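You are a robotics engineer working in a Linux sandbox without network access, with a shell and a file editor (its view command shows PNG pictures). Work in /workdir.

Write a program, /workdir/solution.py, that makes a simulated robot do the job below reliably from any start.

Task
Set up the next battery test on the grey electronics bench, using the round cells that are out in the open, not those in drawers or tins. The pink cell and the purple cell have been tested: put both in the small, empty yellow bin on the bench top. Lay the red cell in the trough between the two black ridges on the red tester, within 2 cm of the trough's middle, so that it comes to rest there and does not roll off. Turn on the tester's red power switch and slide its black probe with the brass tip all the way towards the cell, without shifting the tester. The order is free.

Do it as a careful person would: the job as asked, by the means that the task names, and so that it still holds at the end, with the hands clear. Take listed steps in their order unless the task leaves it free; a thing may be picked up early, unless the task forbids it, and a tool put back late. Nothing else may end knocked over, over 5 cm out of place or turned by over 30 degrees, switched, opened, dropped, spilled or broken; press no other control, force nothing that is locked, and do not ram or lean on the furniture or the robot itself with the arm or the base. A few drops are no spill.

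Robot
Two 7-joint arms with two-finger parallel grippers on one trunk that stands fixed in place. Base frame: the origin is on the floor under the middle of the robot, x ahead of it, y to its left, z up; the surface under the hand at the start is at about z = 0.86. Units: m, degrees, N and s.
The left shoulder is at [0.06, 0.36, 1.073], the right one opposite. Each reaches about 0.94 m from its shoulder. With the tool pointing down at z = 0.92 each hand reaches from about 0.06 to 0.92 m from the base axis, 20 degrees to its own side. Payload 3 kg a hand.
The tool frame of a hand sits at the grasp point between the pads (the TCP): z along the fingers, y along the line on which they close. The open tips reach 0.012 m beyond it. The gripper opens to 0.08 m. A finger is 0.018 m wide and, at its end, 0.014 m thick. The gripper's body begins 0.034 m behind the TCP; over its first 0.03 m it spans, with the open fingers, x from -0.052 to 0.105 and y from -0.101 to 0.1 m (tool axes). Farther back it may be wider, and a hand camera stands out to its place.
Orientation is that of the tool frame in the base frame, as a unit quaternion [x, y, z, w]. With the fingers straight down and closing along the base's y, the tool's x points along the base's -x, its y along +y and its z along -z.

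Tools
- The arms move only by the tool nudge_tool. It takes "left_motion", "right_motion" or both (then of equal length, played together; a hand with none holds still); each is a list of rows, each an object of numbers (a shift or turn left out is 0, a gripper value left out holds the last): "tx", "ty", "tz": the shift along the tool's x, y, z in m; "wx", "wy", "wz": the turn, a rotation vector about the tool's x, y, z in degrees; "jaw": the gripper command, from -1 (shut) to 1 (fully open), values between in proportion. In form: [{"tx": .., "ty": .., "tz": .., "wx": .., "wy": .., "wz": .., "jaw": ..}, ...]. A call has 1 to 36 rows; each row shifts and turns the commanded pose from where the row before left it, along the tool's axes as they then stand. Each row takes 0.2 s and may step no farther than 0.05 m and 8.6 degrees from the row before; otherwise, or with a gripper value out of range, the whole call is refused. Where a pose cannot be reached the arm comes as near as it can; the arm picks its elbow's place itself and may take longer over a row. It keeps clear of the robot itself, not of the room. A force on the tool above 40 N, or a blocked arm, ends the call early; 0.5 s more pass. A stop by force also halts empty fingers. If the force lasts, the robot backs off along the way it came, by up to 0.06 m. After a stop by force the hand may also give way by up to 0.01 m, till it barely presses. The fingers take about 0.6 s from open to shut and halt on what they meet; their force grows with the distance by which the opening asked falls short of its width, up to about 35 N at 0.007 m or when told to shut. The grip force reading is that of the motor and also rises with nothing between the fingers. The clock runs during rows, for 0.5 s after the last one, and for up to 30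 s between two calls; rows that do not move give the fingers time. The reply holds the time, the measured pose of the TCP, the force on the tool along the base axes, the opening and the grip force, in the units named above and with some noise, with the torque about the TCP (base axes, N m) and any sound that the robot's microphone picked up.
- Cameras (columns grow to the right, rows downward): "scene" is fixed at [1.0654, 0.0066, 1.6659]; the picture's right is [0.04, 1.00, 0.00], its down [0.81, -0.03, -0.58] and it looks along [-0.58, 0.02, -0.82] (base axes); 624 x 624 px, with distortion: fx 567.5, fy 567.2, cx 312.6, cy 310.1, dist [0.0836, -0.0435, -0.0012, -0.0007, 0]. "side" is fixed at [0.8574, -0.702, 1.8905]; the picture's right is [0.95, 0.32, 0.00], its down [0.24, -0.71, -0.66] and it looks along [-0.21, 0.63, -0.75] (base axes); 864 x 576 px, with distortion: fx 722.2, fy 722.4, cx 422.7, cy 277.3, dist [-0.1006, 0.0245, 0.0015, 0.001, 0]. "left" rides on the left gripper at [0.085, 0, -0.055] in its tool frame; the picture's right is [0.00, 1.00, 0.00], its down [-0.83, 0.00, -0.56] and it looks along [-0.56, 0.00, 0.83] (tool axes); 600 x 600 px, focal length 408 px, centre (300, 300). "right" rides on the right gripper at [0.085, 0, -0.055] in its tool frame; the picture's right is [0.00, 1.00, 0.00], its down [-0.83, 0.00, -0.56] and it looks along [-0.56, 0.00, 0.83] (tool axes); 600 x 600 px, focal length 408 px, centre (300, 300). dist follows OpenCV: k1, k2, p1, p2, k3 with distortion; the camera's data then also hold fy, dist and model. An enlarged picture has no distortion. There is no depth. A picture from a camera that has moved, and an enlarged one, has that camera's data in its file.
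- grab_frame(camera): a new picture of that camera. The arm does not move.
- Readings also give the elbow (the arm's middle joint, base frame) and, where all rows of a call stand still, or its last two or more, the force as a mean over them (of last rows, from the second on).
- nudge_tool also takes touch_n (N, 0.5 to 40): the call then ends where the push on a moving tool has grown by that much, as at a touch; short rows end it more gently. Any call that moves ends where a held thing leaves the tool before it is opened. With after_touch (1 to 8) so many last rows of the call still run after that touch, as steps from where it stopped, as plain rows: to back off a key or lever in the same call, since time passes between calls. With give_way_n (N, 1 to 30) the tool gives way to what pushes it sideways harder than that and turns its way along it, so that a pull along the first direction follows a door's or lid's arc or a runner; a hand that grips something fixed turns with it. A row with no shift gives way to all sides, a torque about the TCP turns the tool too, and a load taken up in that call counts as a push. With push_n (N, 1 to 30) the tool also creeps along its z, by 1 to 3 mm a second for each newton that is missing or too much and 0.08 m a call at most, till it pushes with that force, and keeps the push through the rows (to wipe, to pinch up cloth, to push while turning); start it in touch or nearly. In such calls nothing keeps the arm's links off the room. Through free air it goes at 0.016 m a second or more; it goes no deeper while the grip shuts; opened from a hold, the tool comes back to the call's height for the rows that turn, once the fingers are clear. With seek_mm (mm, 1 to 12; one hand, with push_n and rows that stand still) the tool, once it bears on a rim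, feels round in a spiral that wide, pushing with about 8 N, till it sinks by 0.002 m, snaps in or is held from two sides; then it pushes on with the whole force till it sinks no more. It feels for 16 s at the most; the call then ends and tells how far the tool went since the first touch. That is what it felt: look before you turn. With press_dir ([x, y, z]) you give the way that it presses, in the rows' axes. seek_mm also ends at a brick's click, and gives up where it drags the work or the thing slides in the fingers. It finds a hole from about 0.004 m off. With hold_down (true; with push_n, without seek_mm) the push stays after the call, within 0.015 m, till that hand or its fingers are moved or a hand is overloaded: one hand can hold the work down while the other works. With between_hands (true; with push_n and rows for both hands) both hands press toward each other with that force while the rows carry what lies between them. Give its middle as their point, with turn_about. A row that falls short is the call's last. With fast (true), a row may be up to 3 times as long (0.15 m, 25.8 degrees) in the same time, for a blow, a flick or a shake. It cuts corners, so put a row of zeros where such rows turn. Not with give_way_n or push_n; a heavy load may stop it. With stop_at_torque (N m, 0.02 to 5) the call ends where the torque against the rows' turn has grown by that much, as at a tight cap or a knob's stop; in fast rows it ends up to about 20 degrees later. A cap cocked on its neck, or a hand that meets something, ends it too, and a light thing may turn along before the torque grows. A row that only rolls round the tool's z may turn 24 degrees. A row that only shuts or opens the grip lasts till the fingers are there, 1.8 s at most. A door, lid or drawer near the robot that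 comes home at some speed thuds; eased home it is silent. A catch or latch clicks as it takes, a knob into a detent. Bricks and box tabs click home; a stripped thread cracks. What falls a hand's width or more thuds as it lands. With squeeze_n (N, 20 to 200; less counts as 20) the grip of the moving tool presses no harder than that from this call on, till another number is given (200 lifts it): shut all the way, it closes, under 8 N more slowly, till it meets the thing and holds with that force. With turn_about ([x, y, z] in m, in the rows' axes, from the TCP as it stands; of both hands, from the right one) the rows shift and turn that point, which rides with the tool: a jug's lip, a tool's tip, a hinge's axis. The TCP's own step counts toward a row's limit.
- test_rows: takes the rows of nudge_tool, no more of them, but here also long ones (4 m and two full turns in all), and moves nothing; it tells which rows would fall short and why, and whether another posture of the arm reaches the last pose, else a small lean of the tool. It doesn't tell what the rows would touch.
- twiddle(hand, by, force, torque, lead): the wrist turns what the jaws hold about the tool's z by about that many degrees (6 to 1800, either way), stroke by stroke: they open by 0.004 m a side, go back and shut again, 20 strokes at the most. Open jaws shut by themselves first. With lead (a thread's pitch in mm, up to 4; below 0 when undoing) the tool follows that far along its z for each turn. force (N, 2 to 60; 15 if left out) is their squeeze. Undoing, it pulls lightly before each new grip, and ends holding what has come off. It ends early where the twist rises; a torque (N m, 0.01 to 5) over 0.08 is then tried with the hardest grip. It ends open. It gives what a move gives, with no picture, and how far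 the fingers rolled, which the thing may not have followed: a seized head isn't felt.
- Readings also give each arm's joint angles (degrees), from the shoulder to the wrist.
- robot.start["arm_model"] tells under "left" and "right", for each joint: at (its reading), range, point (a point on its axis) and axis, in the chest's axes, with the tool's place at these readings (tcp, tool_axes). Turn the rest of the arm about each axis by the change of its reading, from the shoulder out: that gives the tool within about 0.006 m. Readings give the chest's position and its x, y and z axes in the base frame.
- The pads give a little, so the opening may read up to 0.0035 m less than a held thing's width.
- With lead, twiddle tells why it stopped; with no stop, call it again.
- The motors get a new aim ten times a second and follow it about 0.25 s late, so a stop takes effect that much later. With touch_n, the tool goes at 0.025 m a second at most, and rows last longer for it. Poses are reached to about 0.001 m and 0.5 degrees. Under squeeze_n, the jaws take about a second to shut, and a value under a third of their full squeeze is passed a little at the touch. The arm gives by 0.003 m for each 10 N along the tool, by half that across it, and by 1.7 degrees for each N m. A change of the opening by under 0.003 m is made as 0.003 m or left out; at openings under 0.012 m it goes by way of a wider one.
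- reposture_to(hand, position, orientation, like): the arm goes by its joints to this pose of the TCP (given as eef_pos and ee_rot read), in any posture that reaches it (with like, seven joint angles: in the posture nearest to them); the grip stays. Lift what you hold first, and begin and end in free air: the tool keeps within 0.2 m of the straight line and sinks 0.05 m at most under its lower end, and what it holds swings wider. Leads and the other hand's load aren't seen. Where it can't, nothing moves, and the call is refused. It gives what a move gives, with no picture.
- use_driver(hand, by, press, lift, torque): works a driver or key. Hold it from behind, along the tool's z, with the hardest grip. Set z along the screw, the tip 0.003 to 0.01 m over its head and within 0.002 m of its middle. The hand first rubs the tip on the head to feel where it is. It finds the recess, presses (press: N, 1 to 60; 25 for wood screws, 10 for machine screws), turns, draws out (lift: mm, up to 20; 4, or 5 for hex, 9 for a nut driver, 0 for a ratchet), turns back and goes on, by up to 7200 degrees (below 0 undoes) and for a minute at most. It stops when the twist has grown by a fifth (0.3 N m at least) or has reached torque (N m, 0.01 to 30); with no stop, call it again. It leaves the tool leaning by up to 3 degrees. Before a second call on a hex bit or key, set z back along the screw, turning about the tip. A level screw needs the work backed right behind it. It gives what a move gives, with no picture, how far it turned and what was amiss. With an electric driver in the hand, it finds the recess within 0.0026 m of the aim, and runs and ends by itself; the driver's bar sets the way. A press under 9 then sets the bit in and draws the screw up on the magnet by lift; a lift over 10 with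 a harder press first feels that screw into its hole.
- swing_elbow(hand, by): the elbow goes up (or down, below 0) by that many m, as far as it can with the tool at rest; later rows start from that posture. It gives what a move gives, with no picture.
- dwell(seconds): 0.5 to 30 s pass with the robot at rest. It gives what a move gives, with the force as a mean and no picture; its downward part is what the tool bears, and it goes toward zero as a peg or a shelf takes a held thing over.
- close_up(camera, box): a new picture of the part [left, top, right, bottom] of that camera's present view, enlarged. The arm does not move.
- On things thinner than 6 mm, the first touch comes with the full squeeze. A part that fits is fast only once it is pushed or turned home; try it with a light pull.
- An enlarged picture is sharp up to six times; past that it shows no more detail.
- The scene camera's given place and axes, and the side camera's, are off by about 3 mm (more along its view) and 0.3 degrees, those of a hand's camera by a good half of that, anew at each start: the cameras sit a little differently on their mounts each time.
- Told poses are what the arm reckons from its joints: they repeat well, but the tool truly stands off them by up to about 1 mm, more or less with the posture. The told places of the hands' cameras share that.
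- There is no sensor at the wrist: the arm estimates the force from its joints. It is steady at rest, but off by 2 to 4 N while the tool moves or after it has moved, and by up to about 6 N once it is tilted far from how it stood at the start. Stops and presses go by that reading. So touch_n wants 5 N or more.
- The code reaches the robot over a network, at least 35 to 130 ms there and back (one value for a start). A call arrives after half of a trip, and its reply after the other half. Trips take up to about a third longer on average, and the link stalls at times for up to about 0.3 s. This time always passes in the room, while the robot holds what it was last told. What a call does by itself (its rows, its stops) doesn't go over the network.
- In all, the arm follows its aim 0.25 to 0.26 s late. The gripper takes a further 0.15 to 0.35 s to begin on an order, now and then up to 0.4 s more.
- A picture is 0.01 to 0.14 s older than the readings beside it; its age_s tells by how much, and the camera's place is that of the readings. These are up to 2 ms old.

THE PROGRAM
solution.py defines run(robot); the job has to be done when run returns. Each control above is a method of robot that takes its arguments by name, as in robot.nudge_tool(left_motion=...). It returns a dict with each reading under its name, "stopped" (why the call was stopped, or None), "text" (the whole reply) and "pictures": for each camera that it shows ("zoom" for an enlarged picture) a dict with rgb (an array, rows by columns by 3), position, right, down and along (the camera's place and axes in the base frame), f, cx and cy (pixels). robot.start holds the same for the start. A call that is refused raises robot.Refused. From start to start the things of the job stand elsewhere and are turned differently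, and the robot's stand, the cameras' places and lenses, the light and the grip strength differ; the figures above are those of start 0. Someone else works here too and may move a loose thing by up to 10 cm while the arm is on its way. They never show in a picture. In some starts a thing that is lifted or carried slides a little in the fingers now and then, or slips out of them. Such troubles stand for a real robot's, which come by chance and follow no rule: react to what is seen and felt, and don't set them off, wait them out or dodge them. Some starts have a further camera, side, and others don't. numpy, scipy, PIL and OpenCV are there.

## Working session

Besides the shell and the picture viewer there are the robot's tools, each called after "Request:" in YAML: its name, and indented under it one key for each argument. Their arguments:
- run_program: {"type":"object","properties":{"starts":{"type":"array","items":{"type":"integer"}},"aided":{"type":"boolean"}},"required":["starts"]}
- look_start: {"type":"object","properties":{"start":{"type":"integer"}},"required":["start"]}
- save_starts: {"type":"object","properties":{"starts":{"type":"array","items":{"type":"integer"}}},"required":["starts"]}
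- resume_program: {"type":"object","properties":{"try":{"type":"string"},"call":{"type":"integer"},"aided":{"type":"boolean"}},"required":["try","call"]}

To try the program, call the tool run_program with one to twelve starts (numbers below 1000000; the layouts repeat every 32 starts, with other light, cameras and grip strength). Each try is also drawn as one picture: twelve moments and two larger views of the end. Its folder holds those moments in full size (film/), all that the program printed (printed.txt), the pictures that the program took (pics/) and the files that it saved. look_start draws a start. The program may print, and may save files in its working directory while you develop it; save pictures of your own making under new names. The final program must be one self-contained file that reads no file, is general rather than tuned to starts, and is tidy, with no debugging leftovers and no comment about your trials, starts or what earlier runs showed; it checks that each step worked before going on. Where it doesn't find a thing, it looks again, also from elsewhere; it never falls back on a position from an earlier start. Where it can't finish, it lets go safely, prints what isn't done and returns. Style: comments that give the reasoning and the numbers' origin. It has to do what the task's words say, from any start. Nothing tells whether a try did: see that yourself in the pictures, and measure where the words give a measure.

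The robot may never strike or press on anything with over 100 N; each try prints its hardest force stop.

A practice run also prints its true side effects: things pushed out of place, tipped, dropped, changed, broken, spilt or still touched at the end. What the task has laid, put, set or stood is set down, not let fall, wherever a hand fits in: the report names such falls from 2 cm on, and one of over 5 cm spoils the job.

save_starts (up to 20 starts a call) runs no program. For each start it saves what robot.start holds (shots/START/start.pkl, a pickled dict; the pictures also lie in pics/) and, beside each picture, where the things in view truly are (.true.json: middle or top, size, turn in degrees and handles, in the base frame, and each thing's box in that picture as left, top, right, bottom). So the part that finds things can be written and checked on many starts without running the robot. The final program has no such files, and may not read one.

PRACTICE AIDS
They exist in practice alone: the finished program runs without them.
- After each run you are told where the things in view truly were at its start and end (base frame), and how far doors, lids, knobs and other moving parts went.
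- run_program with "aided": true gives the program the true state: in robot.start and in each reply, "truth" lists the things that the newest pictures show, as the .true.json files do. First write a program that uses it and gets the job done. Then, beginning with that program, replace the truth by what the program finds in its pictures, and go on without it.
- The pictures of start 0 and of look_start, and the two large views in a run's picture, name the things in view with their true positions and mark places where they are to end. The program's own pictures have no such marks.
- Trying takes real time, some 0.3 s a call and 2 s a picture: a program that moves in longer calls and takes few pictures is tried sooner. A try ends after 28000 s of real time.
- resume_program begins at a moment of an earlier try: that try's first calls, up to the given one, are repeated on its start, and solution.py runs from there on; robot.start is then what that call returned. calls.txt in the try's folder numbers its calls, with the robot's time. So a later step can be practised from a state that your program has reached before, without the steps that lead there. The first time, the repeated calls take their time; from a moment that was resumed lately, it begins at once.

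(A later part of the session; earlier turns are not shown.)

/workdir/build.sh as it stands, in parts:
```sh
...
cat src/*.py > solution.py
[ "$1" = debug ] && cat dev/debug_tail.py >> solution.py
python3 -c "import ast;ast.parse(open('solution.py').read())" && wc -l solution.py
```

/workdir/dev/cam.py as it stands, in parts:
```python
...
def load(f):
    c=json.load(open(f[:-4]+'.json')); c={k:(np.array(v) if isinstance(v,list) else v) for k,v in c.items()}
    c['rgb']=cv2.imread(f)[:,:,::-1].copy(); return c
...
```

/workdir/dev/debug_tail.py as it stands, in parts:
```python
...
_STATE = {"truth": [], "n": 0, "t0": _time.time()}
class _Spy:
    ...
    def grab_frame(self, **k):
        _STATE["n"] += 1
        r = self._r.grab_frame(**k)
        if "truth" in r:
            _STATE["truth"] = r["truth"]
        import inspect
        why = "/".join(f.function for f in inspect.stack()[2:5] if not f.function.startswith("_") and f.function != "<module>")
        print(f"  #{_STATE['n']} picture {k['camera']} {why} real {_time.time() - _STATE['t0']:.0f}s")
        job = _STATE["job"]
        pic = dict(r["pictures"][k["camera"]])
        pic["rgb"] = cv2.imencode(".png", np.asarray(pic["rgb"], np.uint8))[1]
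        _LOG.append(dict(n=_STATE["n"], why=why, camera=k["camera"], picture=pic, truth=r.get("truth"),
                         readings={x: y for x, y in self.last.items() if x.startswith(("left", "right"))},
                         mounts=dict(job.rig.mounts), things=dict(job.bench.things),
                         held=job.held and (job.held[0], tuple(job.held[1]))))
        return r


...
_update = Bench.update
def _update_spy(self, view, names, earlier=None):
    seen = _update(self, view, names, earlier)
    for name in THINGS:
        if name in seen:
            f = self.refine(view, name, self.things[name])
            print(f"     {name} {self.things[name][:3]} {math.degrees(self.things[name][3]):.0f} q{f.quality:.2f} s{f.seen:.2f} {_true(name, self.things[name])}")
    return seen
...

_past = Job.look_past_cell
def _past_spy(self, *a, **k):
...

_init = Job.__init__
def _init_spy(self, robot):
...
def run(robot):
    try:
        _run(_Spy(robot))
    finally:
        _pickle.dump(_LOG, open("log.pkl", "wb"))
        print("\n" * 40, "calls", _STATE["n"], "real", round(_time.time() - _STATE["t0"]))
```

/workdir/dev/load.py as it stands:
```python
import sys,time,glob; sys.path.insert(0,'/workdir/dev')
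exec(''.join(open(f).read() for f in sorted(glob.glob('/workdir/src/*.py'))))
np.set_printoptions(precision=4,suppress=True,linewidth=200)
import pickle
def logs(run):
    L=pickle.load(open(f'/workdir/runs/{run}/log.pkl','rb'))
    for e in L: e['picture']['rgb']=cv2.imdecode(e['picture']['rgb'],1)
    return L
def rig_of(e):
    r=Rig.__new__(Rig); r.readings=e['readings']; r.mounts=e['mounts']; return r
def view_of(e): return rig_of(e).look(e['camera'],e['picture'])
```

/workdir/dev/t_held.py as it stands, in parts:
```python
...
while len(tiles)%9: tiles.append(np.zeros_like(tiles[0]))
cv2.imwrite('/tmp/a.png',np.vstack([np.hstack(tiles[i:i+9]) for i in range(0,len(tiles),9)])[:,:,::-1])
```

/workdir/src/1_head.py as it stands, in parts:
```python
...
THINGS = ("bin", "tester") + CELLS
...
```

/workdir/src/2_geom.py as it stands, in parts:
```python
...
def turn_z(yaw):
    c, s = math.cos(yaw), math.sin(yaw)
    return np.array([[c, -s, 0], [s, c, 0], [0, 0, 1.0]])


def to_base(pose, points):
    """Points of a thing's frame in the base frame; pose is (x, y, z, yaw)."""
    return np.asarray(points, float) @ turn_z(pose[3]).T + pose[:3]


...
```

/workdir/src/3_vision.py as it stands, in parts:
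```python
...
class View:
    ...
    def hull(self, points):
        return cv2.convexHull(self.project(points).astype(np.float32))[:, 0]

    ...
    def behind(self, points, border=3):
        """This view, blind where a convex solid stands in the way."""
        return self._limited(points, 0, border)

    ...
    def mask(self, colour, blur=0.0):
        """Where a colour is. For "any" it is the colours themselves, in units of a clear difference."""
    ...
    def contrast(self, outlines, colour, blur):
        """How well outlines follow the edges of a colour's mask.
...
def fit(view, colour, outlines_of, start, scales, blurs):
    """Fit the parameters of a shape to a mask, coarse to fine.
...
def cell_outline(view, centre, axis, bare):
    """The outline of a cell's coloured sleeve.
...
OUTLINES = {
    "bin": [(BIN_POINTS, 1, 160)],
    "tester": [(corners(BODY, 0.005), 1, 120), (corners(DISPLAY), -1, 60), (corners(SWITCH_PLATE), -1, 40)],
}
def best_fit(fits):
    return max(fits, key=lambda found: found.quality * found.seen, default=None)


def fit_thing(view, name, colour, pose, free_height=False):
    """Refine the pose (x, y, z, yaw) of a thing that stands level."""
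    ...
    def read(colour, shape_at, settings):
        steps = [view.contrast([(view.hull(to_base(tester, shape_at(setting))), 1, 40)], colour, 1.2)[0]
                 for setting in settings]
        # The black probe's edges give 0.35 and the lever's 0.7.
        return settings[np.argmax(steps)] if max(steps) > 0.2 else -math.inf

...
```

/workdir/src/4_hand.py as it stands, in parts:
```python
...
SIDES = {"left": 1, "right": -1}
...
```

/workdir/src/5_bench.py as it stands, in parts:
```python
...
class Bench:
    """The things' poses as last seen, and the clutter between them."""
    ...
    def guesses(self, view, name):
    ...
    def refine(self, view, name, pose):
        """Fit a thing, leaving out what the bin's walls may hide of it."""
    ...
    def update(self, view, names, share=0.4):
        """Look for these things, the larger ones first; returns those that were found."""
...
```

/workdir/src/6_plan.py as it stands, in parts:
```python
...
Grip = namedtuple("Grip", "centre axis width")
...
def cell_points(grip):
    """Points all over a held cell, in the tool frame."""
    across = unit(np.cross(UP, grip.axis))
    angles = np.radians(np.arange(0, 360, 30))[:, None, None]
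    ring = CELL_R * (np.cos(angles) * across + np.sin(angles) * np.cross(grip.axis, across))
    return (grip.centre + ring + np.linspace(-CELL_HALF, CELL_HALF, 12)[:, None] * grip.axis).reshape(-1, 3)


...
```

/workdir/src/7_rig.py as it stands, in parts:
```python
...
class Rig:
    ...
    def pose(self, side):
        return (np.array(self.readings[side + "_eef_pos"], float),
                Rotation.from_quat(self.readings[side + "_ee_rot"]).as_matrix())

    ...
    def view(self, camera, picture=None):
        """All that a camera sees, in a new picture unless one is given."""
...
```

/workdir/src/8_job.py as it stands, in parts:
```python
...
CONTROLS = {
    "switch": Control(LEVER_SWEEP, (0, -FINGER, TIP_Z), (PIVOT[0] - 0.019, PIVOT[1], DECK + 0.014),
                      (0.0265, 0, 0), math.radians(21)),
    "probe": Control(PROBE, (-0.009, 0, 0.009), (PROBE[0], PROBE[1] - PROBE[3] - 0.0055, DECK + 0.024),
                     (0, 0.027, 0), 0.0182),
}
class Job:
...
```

```bash
cd /workdir && python3 - <<'EOF'
def sub(path, old, new):
    s=open(path).read()
    assert s.count(old)==1, (path, old[:60], s.count(old))
    open(path,'w').write(s.replace(old,new))
p='dev/debug_tail.py'
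sub(p,'held=job.held and (job.held[0], tuple(job.held[1]))','held=job.held and (job.held, tuple(job.grip))')
sub(p,'''def _update_spy(self, view, names, earlier=None):
    seen = _update(self, view, names, earlier)
''','''def _update_spy(self, view, names, *a, **k):
    seen = _update(self, view, names, *a, **k)
''')
s=open(p).read()
a=s.index('_past = Job.look_past_cell'); b=s.index('_init = Job.__init__')
s=s[:a]+'''_measure = measure_grip
def measure_grip(view, p, R, grip):
    g = _measure(view, p, R, grip)
    c = p + R @ g.centre
    ts = [t for t in _STATE["truth"] if t["name"] == "lithium cell"]
    true = ts and ((min((np.array(t["centre"]) for t in ts), key=lambda q: np.linalg.norm(q - c)) - p) @ R * 1000).round(1)
    lean = lambda g: math.degrees(math.asin(g.axis[2]))
    print(f"     in hand {(g.centre * 1000).round(1)} lean {lean(g):.1f} true {true} was {(grip.centre * 1000).round(1)} {lean(grip):.1f}", "KEPT" * (g is grip))
    return g

_read = read_controls
def read_controls(view, tester):
    r = _read(view, tester)
    print(f"     CONTROLS {math.degrees(r['switch']):.0f} deg {r['probe'] * 1000:.2f} mm")
    return r

'''+s[b:]
s=s.replace('inspect.stack()[2:5]','inspect.stack()[2:6]').replace('print("\\n" * 40,','print("\\n" * 60,')
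open(p,'w').write(s)
EOF
cat > dev/t_log.py <<'EOF'
exec(open('/workdir/dev/load.py').read())
def true(e,name,pose):
    key={"bin":("bin","parts bin"),"tester":("cell tester",)}.get(name,("lithium cell",))
    ts=[t for t in e['truth'] or [] if t['name'] in key]
    if not ts: return None
    t=min(ts,key=lambda t:np.linalg.norm(np.array(t.get("centre",t.get("top")))[:2]-pose[:2]))
    c=np.array(t.get("centre",t.get("top"))); yaw=(math.degrees(pose[3])-t.get("yaw",0)+(90 if name=="tester" else 0)+90)%180-90
    return np.append((pose[:2]-c[:2])*1000,yaw).round(1)
for run in sys.argv[1:]:
    things={}
    for e in logs(run):
        h=e['camera']
        if h not in SIDES: continue
        v=view_of(e); things.update(e['things']); b=Bench(things=things); r=rig_of(e)
        line=f"{run[3:]} #{e['n']} {h[0]} {e['why'][-18:]:18s}"
        names=set(THINGS)
        if e['held']:
            p,R=r.pose(h); g=measure_grip(v,p,R,Grip(*e['held'][1])); names-={e['held'][0]}; v=v.behind(p+cell_points(g)@R.T)
            things.pop(e['held'][0],None)
            ts=[np.array(t['centre']) for t in e['truth'] if t['name']=='lithium cell']
            t=(min(ts,key=lambda q:np.linalg.norm(q-p))-p)@R
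            line+=f" HELD {((g.centre-t)*1000).round(1)[[0,2]]} {math.degrees(math.asin(g.axis[2])):.1f}"
        for n in THINGS:
            if n in b.update(v,names&{n}):
                f=b.refine(v,n,b.things[n]); line+=f" |{n} {true(e,n,b.things[n])} q{f.quality:.2f} s{f.seen:.2f}"
                if n=='tester' and 'look_down' in e['why']:
                    c=read_controls(v,b.things[n]); line+=f" {math.degrees(c['switch']):.0f}d {c['probe']*1000:.1f}mm"
                    g=best_fit(fit_thing(v,'tester','tester',x,True) for x in b.guesses(v,'tester')); line+=f" dz{(g.values[2]-0.86)*1000:.1f}"
            elif n in names and n in b.things:
                f=b.refine(v,n,b.things[n])
                if f.seen>0.3: line+=f" |({n} q{f.quality:.2f} s{f.seen:.2f})"
        print(line)
EOF
(python3 dev/t_log.py 007_start0 007_start12 > /tmp/o1 &) ; python3 dev/t_log.py 007_start1 007_start17 > /tmp/o2; sleep 3; cat /tmp/o1 /tmp/o2 | sed 's/  */ /g'
```

```text
_start0 #3 l k/look_down/survey |bin [ 0.2 1.2 -0.2] q0.89 s1.00 |tester [1.4 0.7 0.1] q0.94 s1.00 -26d -0.2mm dz-0.3 |pink [1.7 0.6 0.7] q0.96 s1.00 |purple [ 0.8 -0.6 -0.2] q0.95 s1.00 |red [0.9 2.3 0.2] q0.98 s1.00
_start0 #5 l ook/pick/move_cell |(bin q0.55 s0.34) |tester [ 3.2 -1.5 -0.1] q0.86 s0.72 |pink [1.9 0.1 0.2] q0.90 s1.00
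_start0 #10 l ast_cell/move_cell HELD [-0.9 0.5] -7.5 |(bin q0.62 s0.34) |tester [ 2.3 -1.3 -0.2] q0.86 s0.46
_start0 #12 l ok_past_cell/place HELD [-4.9 1.9] -6.4 |bin [ 2.3 0.4 -0.2] q0.85 s0.56 |red [ 1.5 1.9 -0. ] q1.00 s0.53
_start0 #18 l k/look_down/survey |bin [ 0.3 1.1 -0.2] q0.93 s1.00 |tester [ 1.4 0.7 -0.1] q0.94 s1.00 -26d -0.2mm dz-0.7 |pink [1.8 0.5 0.1] q0.90 s1.00 |purple [ 0.8 -0.6 -0.1] q0.95 s1.00 |red [ 0.6 2.5 -0.2] q0.98 s1.00
_start0 #20 l ook/pick/move_cell |purple [ 0.5 -0.5 -0.4] q0.91 s1.00 |red [ 0.3 4.9 -0.1] q0.68 s0.86
_start0 #25 l ast_cell/move_cell HELD [0.4 8.9] -21.7
_start0 #27 l ok_past_cell/place HELD [-0.1 9.5] -23.3 |bin [ 2.2 0.6 -0.4] q0.92 s0.61 |(tester q0.81 s0.33) |(pink q0.60 s0.64)
_start0 #33 l k/look_down/survey |bin [ 0. 1.5 -0.2] q0.91 s1.00 |tester [1.1 1.1 0.1] q0.94 s1.00 -26d -0.5mm dz-0.9 |pink [1.4 0.6 0.7] q0.90 s1.00 |red [0.3 3.2 0.2] q0.96 s1.00
_start0 #36 r ook/pick/move_cell |red [ 0.4 2.2 -0. ] q0.97 s0.76
_start0 #41 r ast_cell/move_cell HELD [1.9 9.4] -29.8
_start0 #43 r ok_past_cell/place HELD [0.9 7.4] -24.9 |tester [0.3 0.3 0.2] q0.85 s0.50
_start0 #46 r ok_past_cell/place HELD [2.8 7.7] -30.0 |(tester q0.63 s0.36)
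_start0 #50 r k/look_down/survey |bin [ 0.1 0.1 -0.4] q0.92 s1.00 |tester [ 0.9 -0.6 -0.1] q0.87 s0.99 -25d -0.5mm dz-1.3 |pink [ 0.3 -0.2 -0.1] q0.91 s1.00 |purple [ 0.5 -0.1 -0.1] q0.77 s1.00 |red [ 1.5 0.1 -0.2] q0.95 s1.00
_start0 #52 r look/look_down/run |tester [-0. -0.4 -0.1] q0.91 s1.00 -25d -0.2mm dz0.8 |red [0.9 1.1 0.2] q0.91 s1.00
_start0 #54 r /work_controls/run |tester [0.3 1. 0. ] q0.82 s0.85 |red [0.2 1.8 0.5] q0.74 s1.00
_start0 #58 r /work_controls/run |tester [ 0.5 0.7 -0.1] q0.83 s0.85 |red [ 0.4 1.3 -0. ] q0.78 s1.00
_start0 #62 r push/work_controls |(tester q0.52 s0.51) |red [ 1.8 8.9 -1. ] q0.56 s0.98
_start0 #67 r push/work_controls |(tester q0.62 s0.69)
_start0 #73 r look/look_down/run |tester [-0.6 -0.5 -0.1] q0.94 s1.00 23d 18.8mm dz0.6 |red [0.2 1.4 0.2] q0.89 s1.00
_start12 #3 l k/look_down/survey |bin [-0.1 -0.2 -0.2] q0.91 s1.00 |tester [-0.4 0. 0.2] q0.89 s1.00 -24d -0.2mm dz-3.1 |pink [-1.1 1.8 -0.3] q0.97 s1.00 |purple [ 0.3 -0.4 0.2] q0.95 s1.00 |red [-0.4 1. 0.2] q0.98 s1.00
_start12 #5 l ook/pick/move_cell |(bin q0.90 s0.36) |(tester q0.83 s0.36) |pink [-0.3 0.6 0. ] q0.91 s1.00 |purple [2.7 0.4 0.3] q0.88 s0.50 |red [ 0.3 2.6 -0.4] q0.82 s0.57
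_start12 #10 l ast_cell/move_cell HELD [2.9 6.6] -21.1 |(bin q0.80 s0.34) |(tester q0.76 s0.35) |purple [3. 0.7 0.6] q0.86 s0.49 |red [0.5 3.3 0. ] q0.83 s0.56
_start12 #12 l ok_past_cell/place HELD [3.2 7.6] -24.4 |(bin q0.59 s0.55)
_start12 #18 l k/look_down/survey |bin [ 0.4 -0.4 -0.2] q0.93 s1.00 |tester [0.2 0.1 0.2] q0.91 s1.00 -23d -0.2mm dz-2.8 |pink [-0.6 0.2 0.4] q0.91 s1.00 |purple [ 1.3 -0.3 0.4] q0.95 s1.00 |red [0.3 0.8 0.1] q0.98 s1.00
_start12 #20 l ook/pick/move_cell |purple [2.4 0.4 0.4] q0.90 s1.00 |red [ 0. 2. -0.2] q0.93 s1.00
_start12 #25 l ast_cell/move_cell HELD [ 1.1 -0.4] -0.5 |red [-0. 2.4 -0.1] q0.92 s1.00
_start12 #27 l ok_past_cell/place HELD [-13.9 11.4] 11.1 |bin [-0.5 -2.4 -0.9] q0.71 s0.72
_start12 #29 l ok_past_cell/place HELD [-10.2 8.5] 8.9 |bin [-0.5 -2.1 -0.1] q0.74 s0.67 |tester [ 1.4 -0.1 0.1] q0.78 s0.48 |red [-0.2 1.4 -0. ] q0.96 s0.43
_start1 #3 l k/look_down/survey |bin [-1.6 1.5 -0.1] q0.70 s0.92 |tester [ 0. 0.3 -0.1] q0.88 s1.00 -26d -0.2mm dz-2.8 |pink [-0.4 0.6 0.1] q0.97 s1.00 |purple [1.5 0.9 0. ] q0.95 s1.00 |red [0.3 1.9 0.3] q0.95 s1.00
_start1 #9 l k/look_down/survey |bin [-0.2 0.6 -0.2] q0.98 s1.00 |(tester q0.87 s0.37) |pink [-2.1 -0.2 -0. ] q0.88 s0.94 |purple [ 1.8 1.6 -0.1] q0.98 s1.00 |red [ 0.2 1. -0.1] q0.93 s1.00
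_start1 #11 l ook/pick/move_cell |pink [-1.1 -0.3 -0.4] q0.90 s1.00 |purple [ 3.3 0.3 -0.4] q0.79 s1.00 |red [-0.3 2.6 -0.1] q0.94 s0.88
_start1 #16 l ast_cell/move_cell HELD [-0.9 6.5] -13.9 |purple [ 3.3 0.3 -0.3] q0.80 s1.00
_start1 #18 l ok_past_cell/place HELD [-0.2 6.4] -17.4 |bin [-0.8 -0.3 -0.6] q0.72 s0.55
_start1 #24 l k/look_down/survey |bin [-2. -3. -0.3] q0.78 s0.78 |tester None q0.87 s1.00 -27d -0.2mm dz-2.9 |pink [-0.5 0.6 0.2] q0.91 s1.00 |purple [0.7 1.2 0. ] q0.96 s1.00 |red [0.2 2.3 0. ] q0.93 s1.00
_start1 #26 l ook/pick/move_cell |purple [ 2.4 0.3 -0.3] q0.93 s1.00 |red [-0.7 3.5 -1.3] q0.85 s0.50
_start1 #31 l ast_cell/move_cell HELD [0.3 0.3] 1.0 |red [-0.9 3.3 -0.9] q0.87 s0.52
_start1 #33 l ok_past_cell/place HELD [2.5 8. ] -20.5 |bin [-0.9 0.9 -0.7] q0.75 s0.52 |pink [-1.1 -0. 0.8] q0.73 s0.98
_start1 #39 l k/look_down/survey |bin [-1.9 -2.9 -0.4] q0.78 s0.78 |tester None q0.88 s1.00 -27d -0.2mm dz-2.8 |pink [-0.8 0.7 0.3] q0.91 s1.00 |purple [0.5 0.8 0.2] q0.78 s1.00 |red [ 0.1 2.3 -0.1] q0.94 s1.00
_start1 #42 r ook/pick/move_cell |red [0. 1.5 0.1] q0.85 s1.00
_start1 #47 r ast_cell/move_cell HELD [ 1. 10.2] -23.7
_start1 #49 r ok_past_cell/place HELD [ 1.2 10.1] -23.4 |tester [-0.2 -0.1 0.1] q0.86 s0.54
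_start1 #52 r ok_past_cell/place HELD [-1. 0.1] -0.2 |(tester q0.69 s0.38)
_start1 #56 r k/look_down/survey |bin [-2.5 -0.2 0.4] q0.69 s0.83 |tester [-0.5 -0.1 0.2] q0.86 s0.98 -28d -0.5mm dz-2.4 |pink [-1.1 -1.1 0.5] q0.90 s1.00 |purple [-0.1 -1.1 0.7] q0.74 s1.00
_start1 #60 r k/look_down/survey |bin [-1.1 0. 0.1] q0.99 s1.00 |tester None q0.88 s0.74 -21d -infmm dz-2.9 |pink [-1.8 -0.6 0.3] q0.93 s1.00 |purple [-0.7 -0.6 -0.2] q0.79 s1.00
_start1 #62 r look/look_down/run |tester [-0.7 0.2 0. ] q0.93 s1.00 -24d 0.3mm dz-0.2 |red [-1. 1.8 0. ] q0.84 s1.00
_start1 #64 r /work_controls/run |tester [0.5 1.2 0.2] q0.80 s0.86 |red [-0.8 1.1 1.2] q0.84 s1.00
_start1 #69 r /work_controls/run |tester [0.2 1.2 0.1] q0.80 s0.86 |red [-1.2 1.3 1.1] q0.84 s1.00
_start1 #73 r push/work_controls |(tester q0.59 s0.52) |red [-0.4 3.9 0.1] q0.74 s1.00
_start1 #78 r push/work_controls |(tester q0.62 s0.58)
_start1 #84 r look/look_down/run |tester [-0.7 -0.3 0.1] q0.95 s1.00 20d 19.3mm dz-0.3 |red [-0.9 0.9 -0.3] q0.85 s1.00
_start17 #3 l k/look_down/survey |bin [ 0.8 0.7 -0.4] q0.95 s1.00 |tester [ 1.1 0.4 -0.2] q0.86 s1.00 -20d -0.2mm dz-2.7 |pink [1.7 0.4 0.3] q0.94 s1.00 |purple [ 0.5 0.6 -0.3] q0.97 s1.00 |red [1. 2.3 0.2] q0.98 s1.00
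_start17 #5 l ook/pick/move_cell |bin [-0. -2.5 -0.5] q0.79 s0.51 |tester [ 1.3 -1.2 0.2] q0.76 s0.76 |pink [ 0.9 0.4 -0.2] q0.90 s1.00
_start17 #10 l ast_cell/move_cell HELD [-2.6 1.9] -6.8 |(bin q0.73 s0.36) |tester [ 0.5 -1. -0.6] q0.80 s0.43 |(red q0.91 s0.38)
_start17 #12 l ok_past_cell/place HELD [-2.7 1.6] -7.4 |(bin q0.63 s0.55) |red [ 1.1 1.9 -0.7] q0.95 s0.41
_start17 #14 l ok_past_cell/place HELD [-2.3 1.1] -7.9 |bin [ 1.2 1.1 -0.1] q0.70 s0.77 |(tester q0.80 s0.38)
_start17 #20 l k/look_down/survey |bin [ 0.7 0.9 -0.1] q0.96 s1.00 |tester [ 1.1 0.5 -0.1] q0.86 s1.00 -22d -0.2mm dz-2.9 |pink [1.4 0.8 0.2] q0.93 s1.00 |purple [ 0.4 0.8 -0.1] q0.95 s1.00 |red [1.1 2.6 0. ] q0.97 s1.00
_start17 #22 l ook/pick/move_cell |purple [ 2.1 1.1 -0.6] q0.88 s1.00 |red [ 0.6 3.2 -0.4] q0.81 s0.97
_start17 #27 l ast_cell/move_cell HELD [-0.3 0.3] -8.4 |red [ 0.7 3.3 -0.4] q0.83 s0.99
_start17 #29 l ok_past_cell/place HELD [-3. 1.7] -13.4 |bin [3.1 0.2 0.1] q0.69 s0.66 |(tester q0.71 s0.39) |pink [ 0.2 0.9 -0. ] q0.79 s1.00
_start17 #35 l k/look_down/survey |bin [ 1. 0.7 -0.3] q0.95 s1.00 |tester [ 1.3 0.3 -0. ] q0.85 s1.00 -22d -0.2mm dz-2.8 |pink [ 0.9 0.8 -0.7] q0.96 s1.00 |purple [ 0.3 -0. 0.7] q0.76 s1.00 |red [ 1.1 2.7 -0.4] q0.93 s1.00
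_start17 #37 l ook/pick/move_cell |(bin q0.60 s0.72) |red [ 0.5 3.6 -0.4] q0.73 s0.95
_start17 #43 l ast_cell/move_cell HELD [ 2.4 -0.8] -15.9 |bin [ 0.6 -2. -1. ] q0.73 s0.51
_start17 #45 l ok_past_cell/place HELD [ 2.9 -0.7] -16.0 |tester [ 0.7 0.1 -0.4] q0.81 s0.49
_start17 #48 l ok_past_cell/place HELD [-18.6 4. ] -24.6 |(tester q0.52 s0.33)
_start17 #52 l k/look_down/survey |bin [ 0.9 0.9 -0.5] q0.97 s1.00 |tester [ 1.4 0.4 -0.1] q0.86 s1.00 -21d -0.5mm dz-2.6 |pink [ 1.1 0.7 -0.6] q0.96 s1.00 |purple [ 0.4 -0.3 0. ] q0.77 s1.00 |red [1.6 2.1 0.2] q0.90 s1.00
_start17 #54 l look/look_down/run |(bin q0.62 s0.44) |tester [ 0.6 0.3 -0.2] q0.92 s1.00 -21d 0.0mm dz0.0 |pink [ 1.5 -0.5 1.8] q0.76 s0.60 |(purple q0.49 s1.00) |red [1.2 1.8 0.2] q0.96 s1.00
_start17 #58 r /work_controls/run |bin [-1.4 1.6 0. ] q0.71 s0.47 |tester [ 0.5 1.9 -0.1] q0.82 s0.86 |(purple q0.62 s0.66) |red [0.4 2.3 0.1] q0.74 s1.00
_start17 #63 r /work_controls/run |bin [-0.8 1.3 -0.2] q0.76 s0.47 |tester [ 0.7 1.3 -0.1] q0.82 s0.86 |(purple q0.61 s0.66) |red [-0. 1.6 0.5] q0.76 s1.00
_start17 #67 r push/work_controls |(tester q0.49 s0.50) |(red q0.55 s1.00)
_start17 #72 r push/work_controls |(tester q0.64 s0.62)
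_start17 #79 r look/look_down/run |(bin q0.67 s0.36) |tester [-0.7 -0.1 -0. ] q0.95 s1.00 24d 19.0mm dz-0.2 |red [-0.1 1.8 0.3] q0.93 s1.00
```

```bash
cd /workdir && sed -i "s/g=measure_grip(v,p,R,/g=measure_grip(r.view(h,e['picture']),p,R,/" dev/t_log.py && cat > dev/t_over.py <<'EOF'
exec(open('/workdir/dev/load.py').read())
# usage: name colour run:n ...
name,colour=sys.argv[1:3]; tiles=[]
for a in sys.argv[3:]:
    run,n=a.split(':'); things={}
    for e in logs(run):
        things.update(e['things'])
        if e['n']==int(n): break
    v=view_of(e); b=Bench(things=things); b.update(v,THINGS); f=b.refine(v,name,b.things[name])
    im=e['picture']['rgb'].copy(); m=v.mask(colour)>0; im[m]=im[m]*0.6+np.array([0,0,100]); im[v.clear==0]//=2
    polys=[v.hull(to_base(f.values,p)) for p,s,c in OUTLINES[name]] if name in OUTLINES else [cell_outline(v,f.values[:3],turn_z(f.values[3])[:,0],False)[0][0]]
    for p in polys: cv2.polylines(im,[(np.clip(p,-2000,2000)*16).astype(np.int32)],True,(0,255,0),1,cv2.LINE_AA,4)
    cv2.putText(im,f"{a} q{f.quality:.2f} s{f.seen:.2f}",(2,14),0,0.5,(255,255,0),1); tiles.append(im)
while len(tiles)%3: tiles.append(np.zeros_like(tiles[0]))
cv2.imwrite('/tmp/a.png',np.vstack([np.hstack(tiles[i:i+3]) for i in range(0,len(tiles),3)])[:,:,::-1])
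EOF
python3 dev/t_over.py bin bin 007_start12:12 007_start12:27 007_start1:3 007_start1:18 007_start1:24 007_start17:12 007_start17:29 007_start17:37 007_start1:56
```

```text
(no output)
```

View /tmp/a.png

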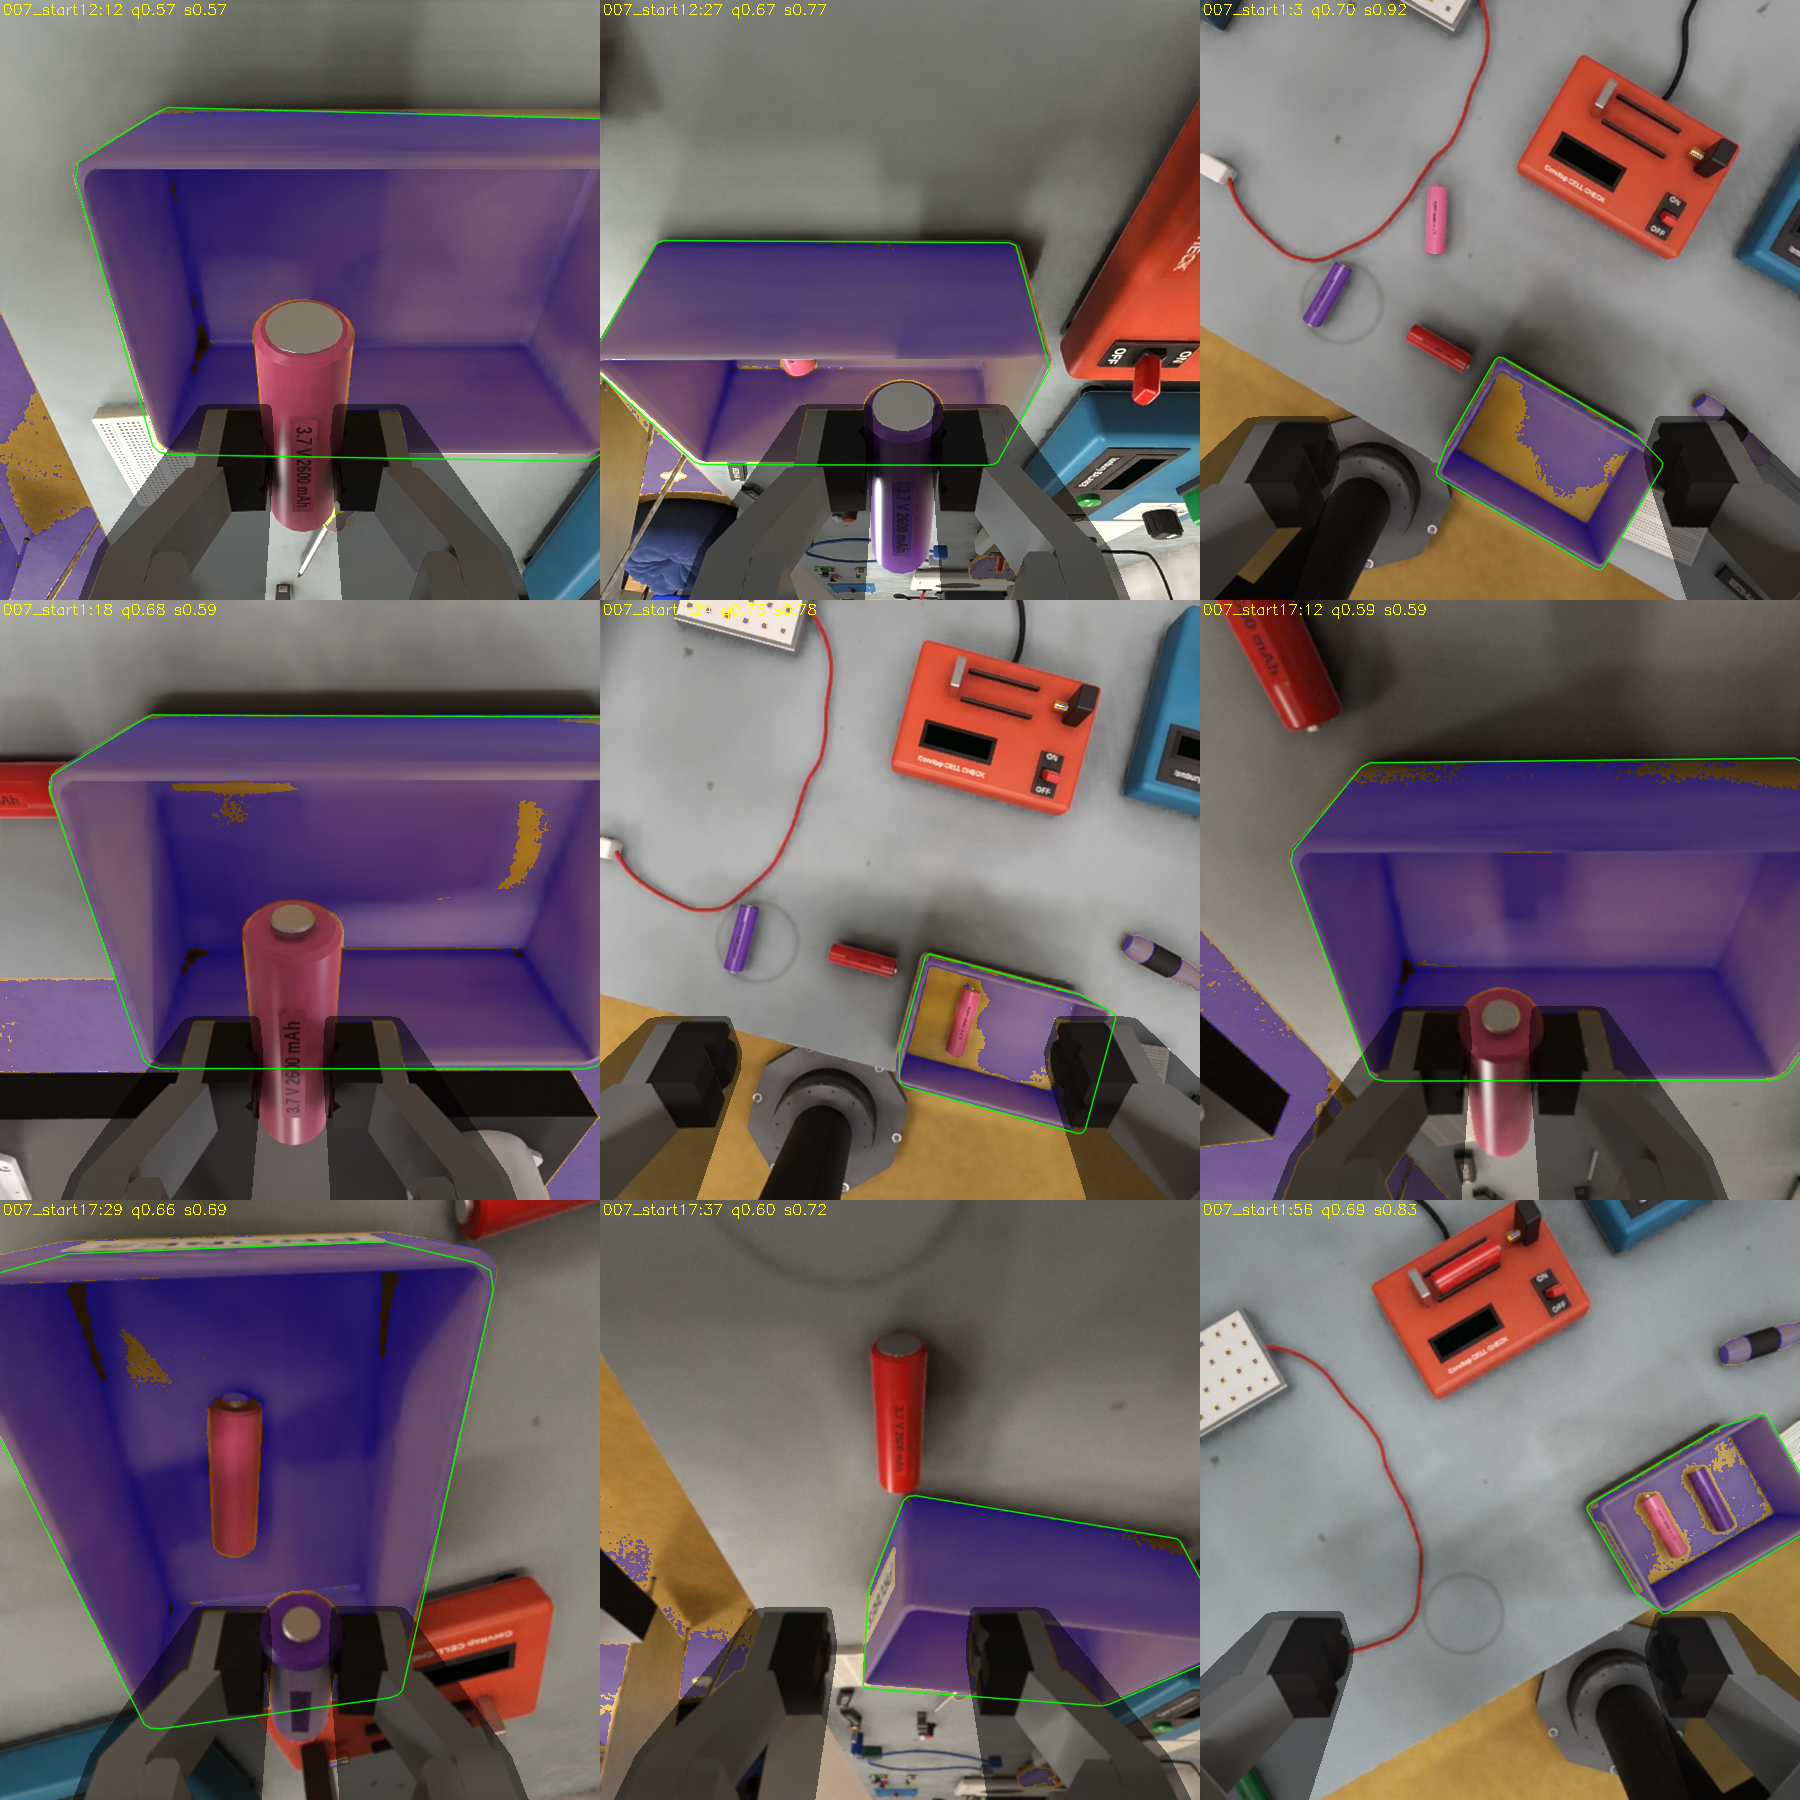

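```bash
cd /workdir && cat > /tmp/h.py <<'EOF'
exec(open('/workdir/dev/load.py').read())
V=[]
for run in ['007_start0','007_start1','007_start12','007_start17']:
    TB=None
    for e in logs(run):
        if e['camera'] not in SIDES: continue
        t=[t for t in e['truth'] if t['name']=='bin']
        if t and TB is None: TB=np.array([*t[0]['top'][:2],0.86,math.radians(t[0]['yaw'])]); print(t[0])
        if TB is None: continue
        v=view_of(e)
        if e['held']:
            r=rig_of(e); p,R=r.pose(e['camera']); v=v.behind(p+cell_points(measure_grip(r.view(e['camera'],e['picture']),p,R,Grip(*e['held'][1])))@R.T)
        f=fit_thing(v,'bin','bin',TB)
        if f.seen>0.45 and f.quality>0.5 and 'push' not in e['why']: V.append([v,f.values,TB,run,e['n'],e['why'][-16:],f.quality])
def pts(p):
    out=[]
    for hx,hy,z in ((p[0],p[1],p[4]),(p[2],p[3],p[6])):
        for a in np.radians([0,30,60,90]):
            for sx,sy in itertools.product((-1,1),repeat=2): out.append((sx*(hx-p[5]*(1-math.cos(a))),sy*(hy-p[5]*(1-math.sin(a))),z))
    return np.array(out)
p0=np.array([0.0525,0.08,0.0525,0.08,0.06,0.005,0.0]); free=np.array([1,1,1,1,1,1,1.])
for it in range(3):
    for b in (2.5,1.5):
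        def f(u):
            P=pts(p0+u*free*0.001); return -np.mean([x[0].contrast([(x[0].hull(to_base(x[1],P)),1,160)],'any',b)[0] for x in V])
        o=minimize(f,np.zeros(7),method='Nelder-Mead',options=dict(initial_simplex=np.vstack([np.zeros(7),np.eye(7)*0.7]),xatol=0.03,fatol=1)); p0=p0+o.x*free*0.001
    print((p0*1000).round(1),-o.fun); P=pts(p0)
    for x in V:
        px=np.linalg.norm(x[1][:3]-x[0].origin)/408
        g=fit(x[0],'any',lambda u:[(x[0].hull(to_base(u,P)),1,160)],x[1],5*px*np.array([1,1,0,12]),(2.5,1.5)); x[1]=g.values
        if it==2: print(x[3:6],((g.values-x[2])[:2]*1000).round(1),round(math.degrees(g.values[3]-x[2][3]),1),f'q{g.quality:.2f} s{g.seen:.2f} was q{x[6]:.2f}', 'mask q%.2f'%(x[0].contrast([(x[0].hull(to_base(g.values,P)),1,160)],'bin',max(1.5,0.0015/px))[0]/0.85/g.seen))
EOF
python3 /tmp/h.py
```

```text
{'name': 'bin', 'top': [0.577, -0.082, 0.864], 'size': [0.099, 0.154], 'yaw': 0.0}
{'name': 'bin', 'top': [0.59, -0.15, 0.864], 'size': [0.099, 0.154], 'yaw': -180.0}
{'name': 'bin', 'top': [0.636, -0.097, 0.864], 'size': [0.099, 0.154], 'yaw': 92.0}
{'name': 'bin', 'top': [0.643, -0.066, 0.864], 'size': [0.099, 0.154], 'yaw': -104.0}
[52.5 80.6 52.8 80.3 58.7  5.1  0.7] 0.716533899307251
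[52.5 80.4 52.8 80.3 58.7  5.2  0.6] 0.7294735908508301
[52.6 80.3 52.8 80.3 58.8  5.3  0.6] 0.7298927903175354
['007_start0', 3, 'look_down/survey'] [0.1 1. ] -0.3 q1.16 s1.00 was q0.90 mask q0.89
['007_start0', 12, '_past_cell/place'] [2.4 0.8] -0.3 q1.13 s0.56 was q0.85 mask q1.00
['007_start0', 18, 'look_down/survey'] [0.1 0.9] -0.3 q1.16 s1.00 was q0.93 mask q0.93
['007_start0', 27, '_past_cell/place'] [ 2.6 -0.2] -0.5 q1.13 s0.62 was q0.92 mask q0.93
['007_start0', 33, 'look_down/survey'] [-0.2  1.2] -0.2 q1.16 s1.00 was q0.91 mask q0.91
['007_start0', 50, 'look_down/survey'] [-0.7 -0.9] -0.3 q1.16 s1.00 was q0.92 mask q0.91
['007_start1', 3, 'look_down/survey'] [-1.  -0.1] -0.2 q1.06 s0.91 was q0.70 mask q0.66
['007_start1', 9, 'look_down/survey'] [-0.5  0.8] -0.2 q1.17 s1.00 was q0.98 mask q0.98
['007_start1', 18, '_past_cell/place'] [-0.8  0. ] -0.3 q1.02 s0.56 was q0.72 mask q0.82
['007_start1', 24, 'look_down/survey'] [-1.1 -0.9] 0.0 q1.09 s0.79 was q0.78 mask q0.62
['007_start1', 33, '_past_cell/place'] [-0.8  0.2] -0.2 q1.05 s0.52 was q0.76 mask q0.92
['007_start1', 39, 'look_down/survey'] [-1.2 -0.8] -0.2 q1.09 s0.79 was q0.78 mask q0.63
['007_start1', 56, 'look_down/survey'] [-1.5 -0.1] 0.0 q1.04 s0.84 was q0.69 mask q0.59
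['007_start1', 60, 'look_down/survey'] [-1.2 -0.2] 0.1 q1.17 s1.00 was q0.99 mask q0.98
['007_start12', 3, 'look_down/survey'] [-0.4 -0.7] -0.2 q1.17 s1.00 was q0.91 mask q0.92
['007_start12', 12, '_past_cell/place'] [ 0.2 -0.6] -0.2 q1.07 s0.55 was q0.60 mask q0.86
['007_start12', 18, 'look_down/survey'] [ 0.2 -0.7] -0.3 q1.17 s1.00 was q0.93 mask q0.93
['007_start12', 27, '_past_cell/place'] [ 0.3 -1.8] -0.2 q1.06 s0.72 was q0.71 mask q0.89
['007_start12', 29, '_past_cell/place'] [ 0.7 -1.8] -0.0 q1.02 s0.74 was q0.67 mask q0.76
['007_start17', 3, 'look_down/survey'] [0.3 0.6] -0.4 q1.16 s1.00 was q0.95 mask q0.94
['007_start17', 5, 'k/pick/move_cell'] [ 1.1 -2.3] -0.4 q0.90 s0.52 was q0.79 mask q0.92
['007_start17', 12, '_past_cell/place'] [ 0.6 -0.6] -0.2 q0.97 s0.56 was q0.63 mask q0.74
['007_start17', 14, '_past_cell/place'] [1.2 0.7] -0.1 q1.13 s0.77 was q0.70 mask q0.99
['007_start17', 20, 'look_down/survey'] [0.5 0.5] -0.2 q1.16 s1.00 was q0.96 mask q0.96
['007_start17', 29, '_past_cell/place'] [ 3.5 -0.3] -0.4 q1.03 s0.66 was q0.69 mask q0.83
['007_start17', 35, 'look_down/survey'] [0.4 0.4] -0.3 q1.16 s1.00 was q0.95 mask q0.95
['007_start17', 37, 'k/pick/move_cell'] [ 0.4 -1.4] -0.6 q0.98 s0.72 was q0.60 mask q0.74
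['007_start17', 43, 't_cell/move_cell'] [ 1.3 -1.7] -0.1 q0.97 s0.51 was q0.74 mask q0.85
['007_start17', 52, 'look_down/survey'] [0.6 0.4] -0.3 q1.16 s1.00 was q0.97 mask q0.96
['007_start17', 58, 'ork_controls/run'] [-0.9  2.4] -0.6 q1.00 s0.47 was q0.71 mask q0.75
['007_start17', 63, 'ork_controls/run'] [-0.7  1.7] -0.3 q1.03 s0.48 was q0.76 mask q0.82
```

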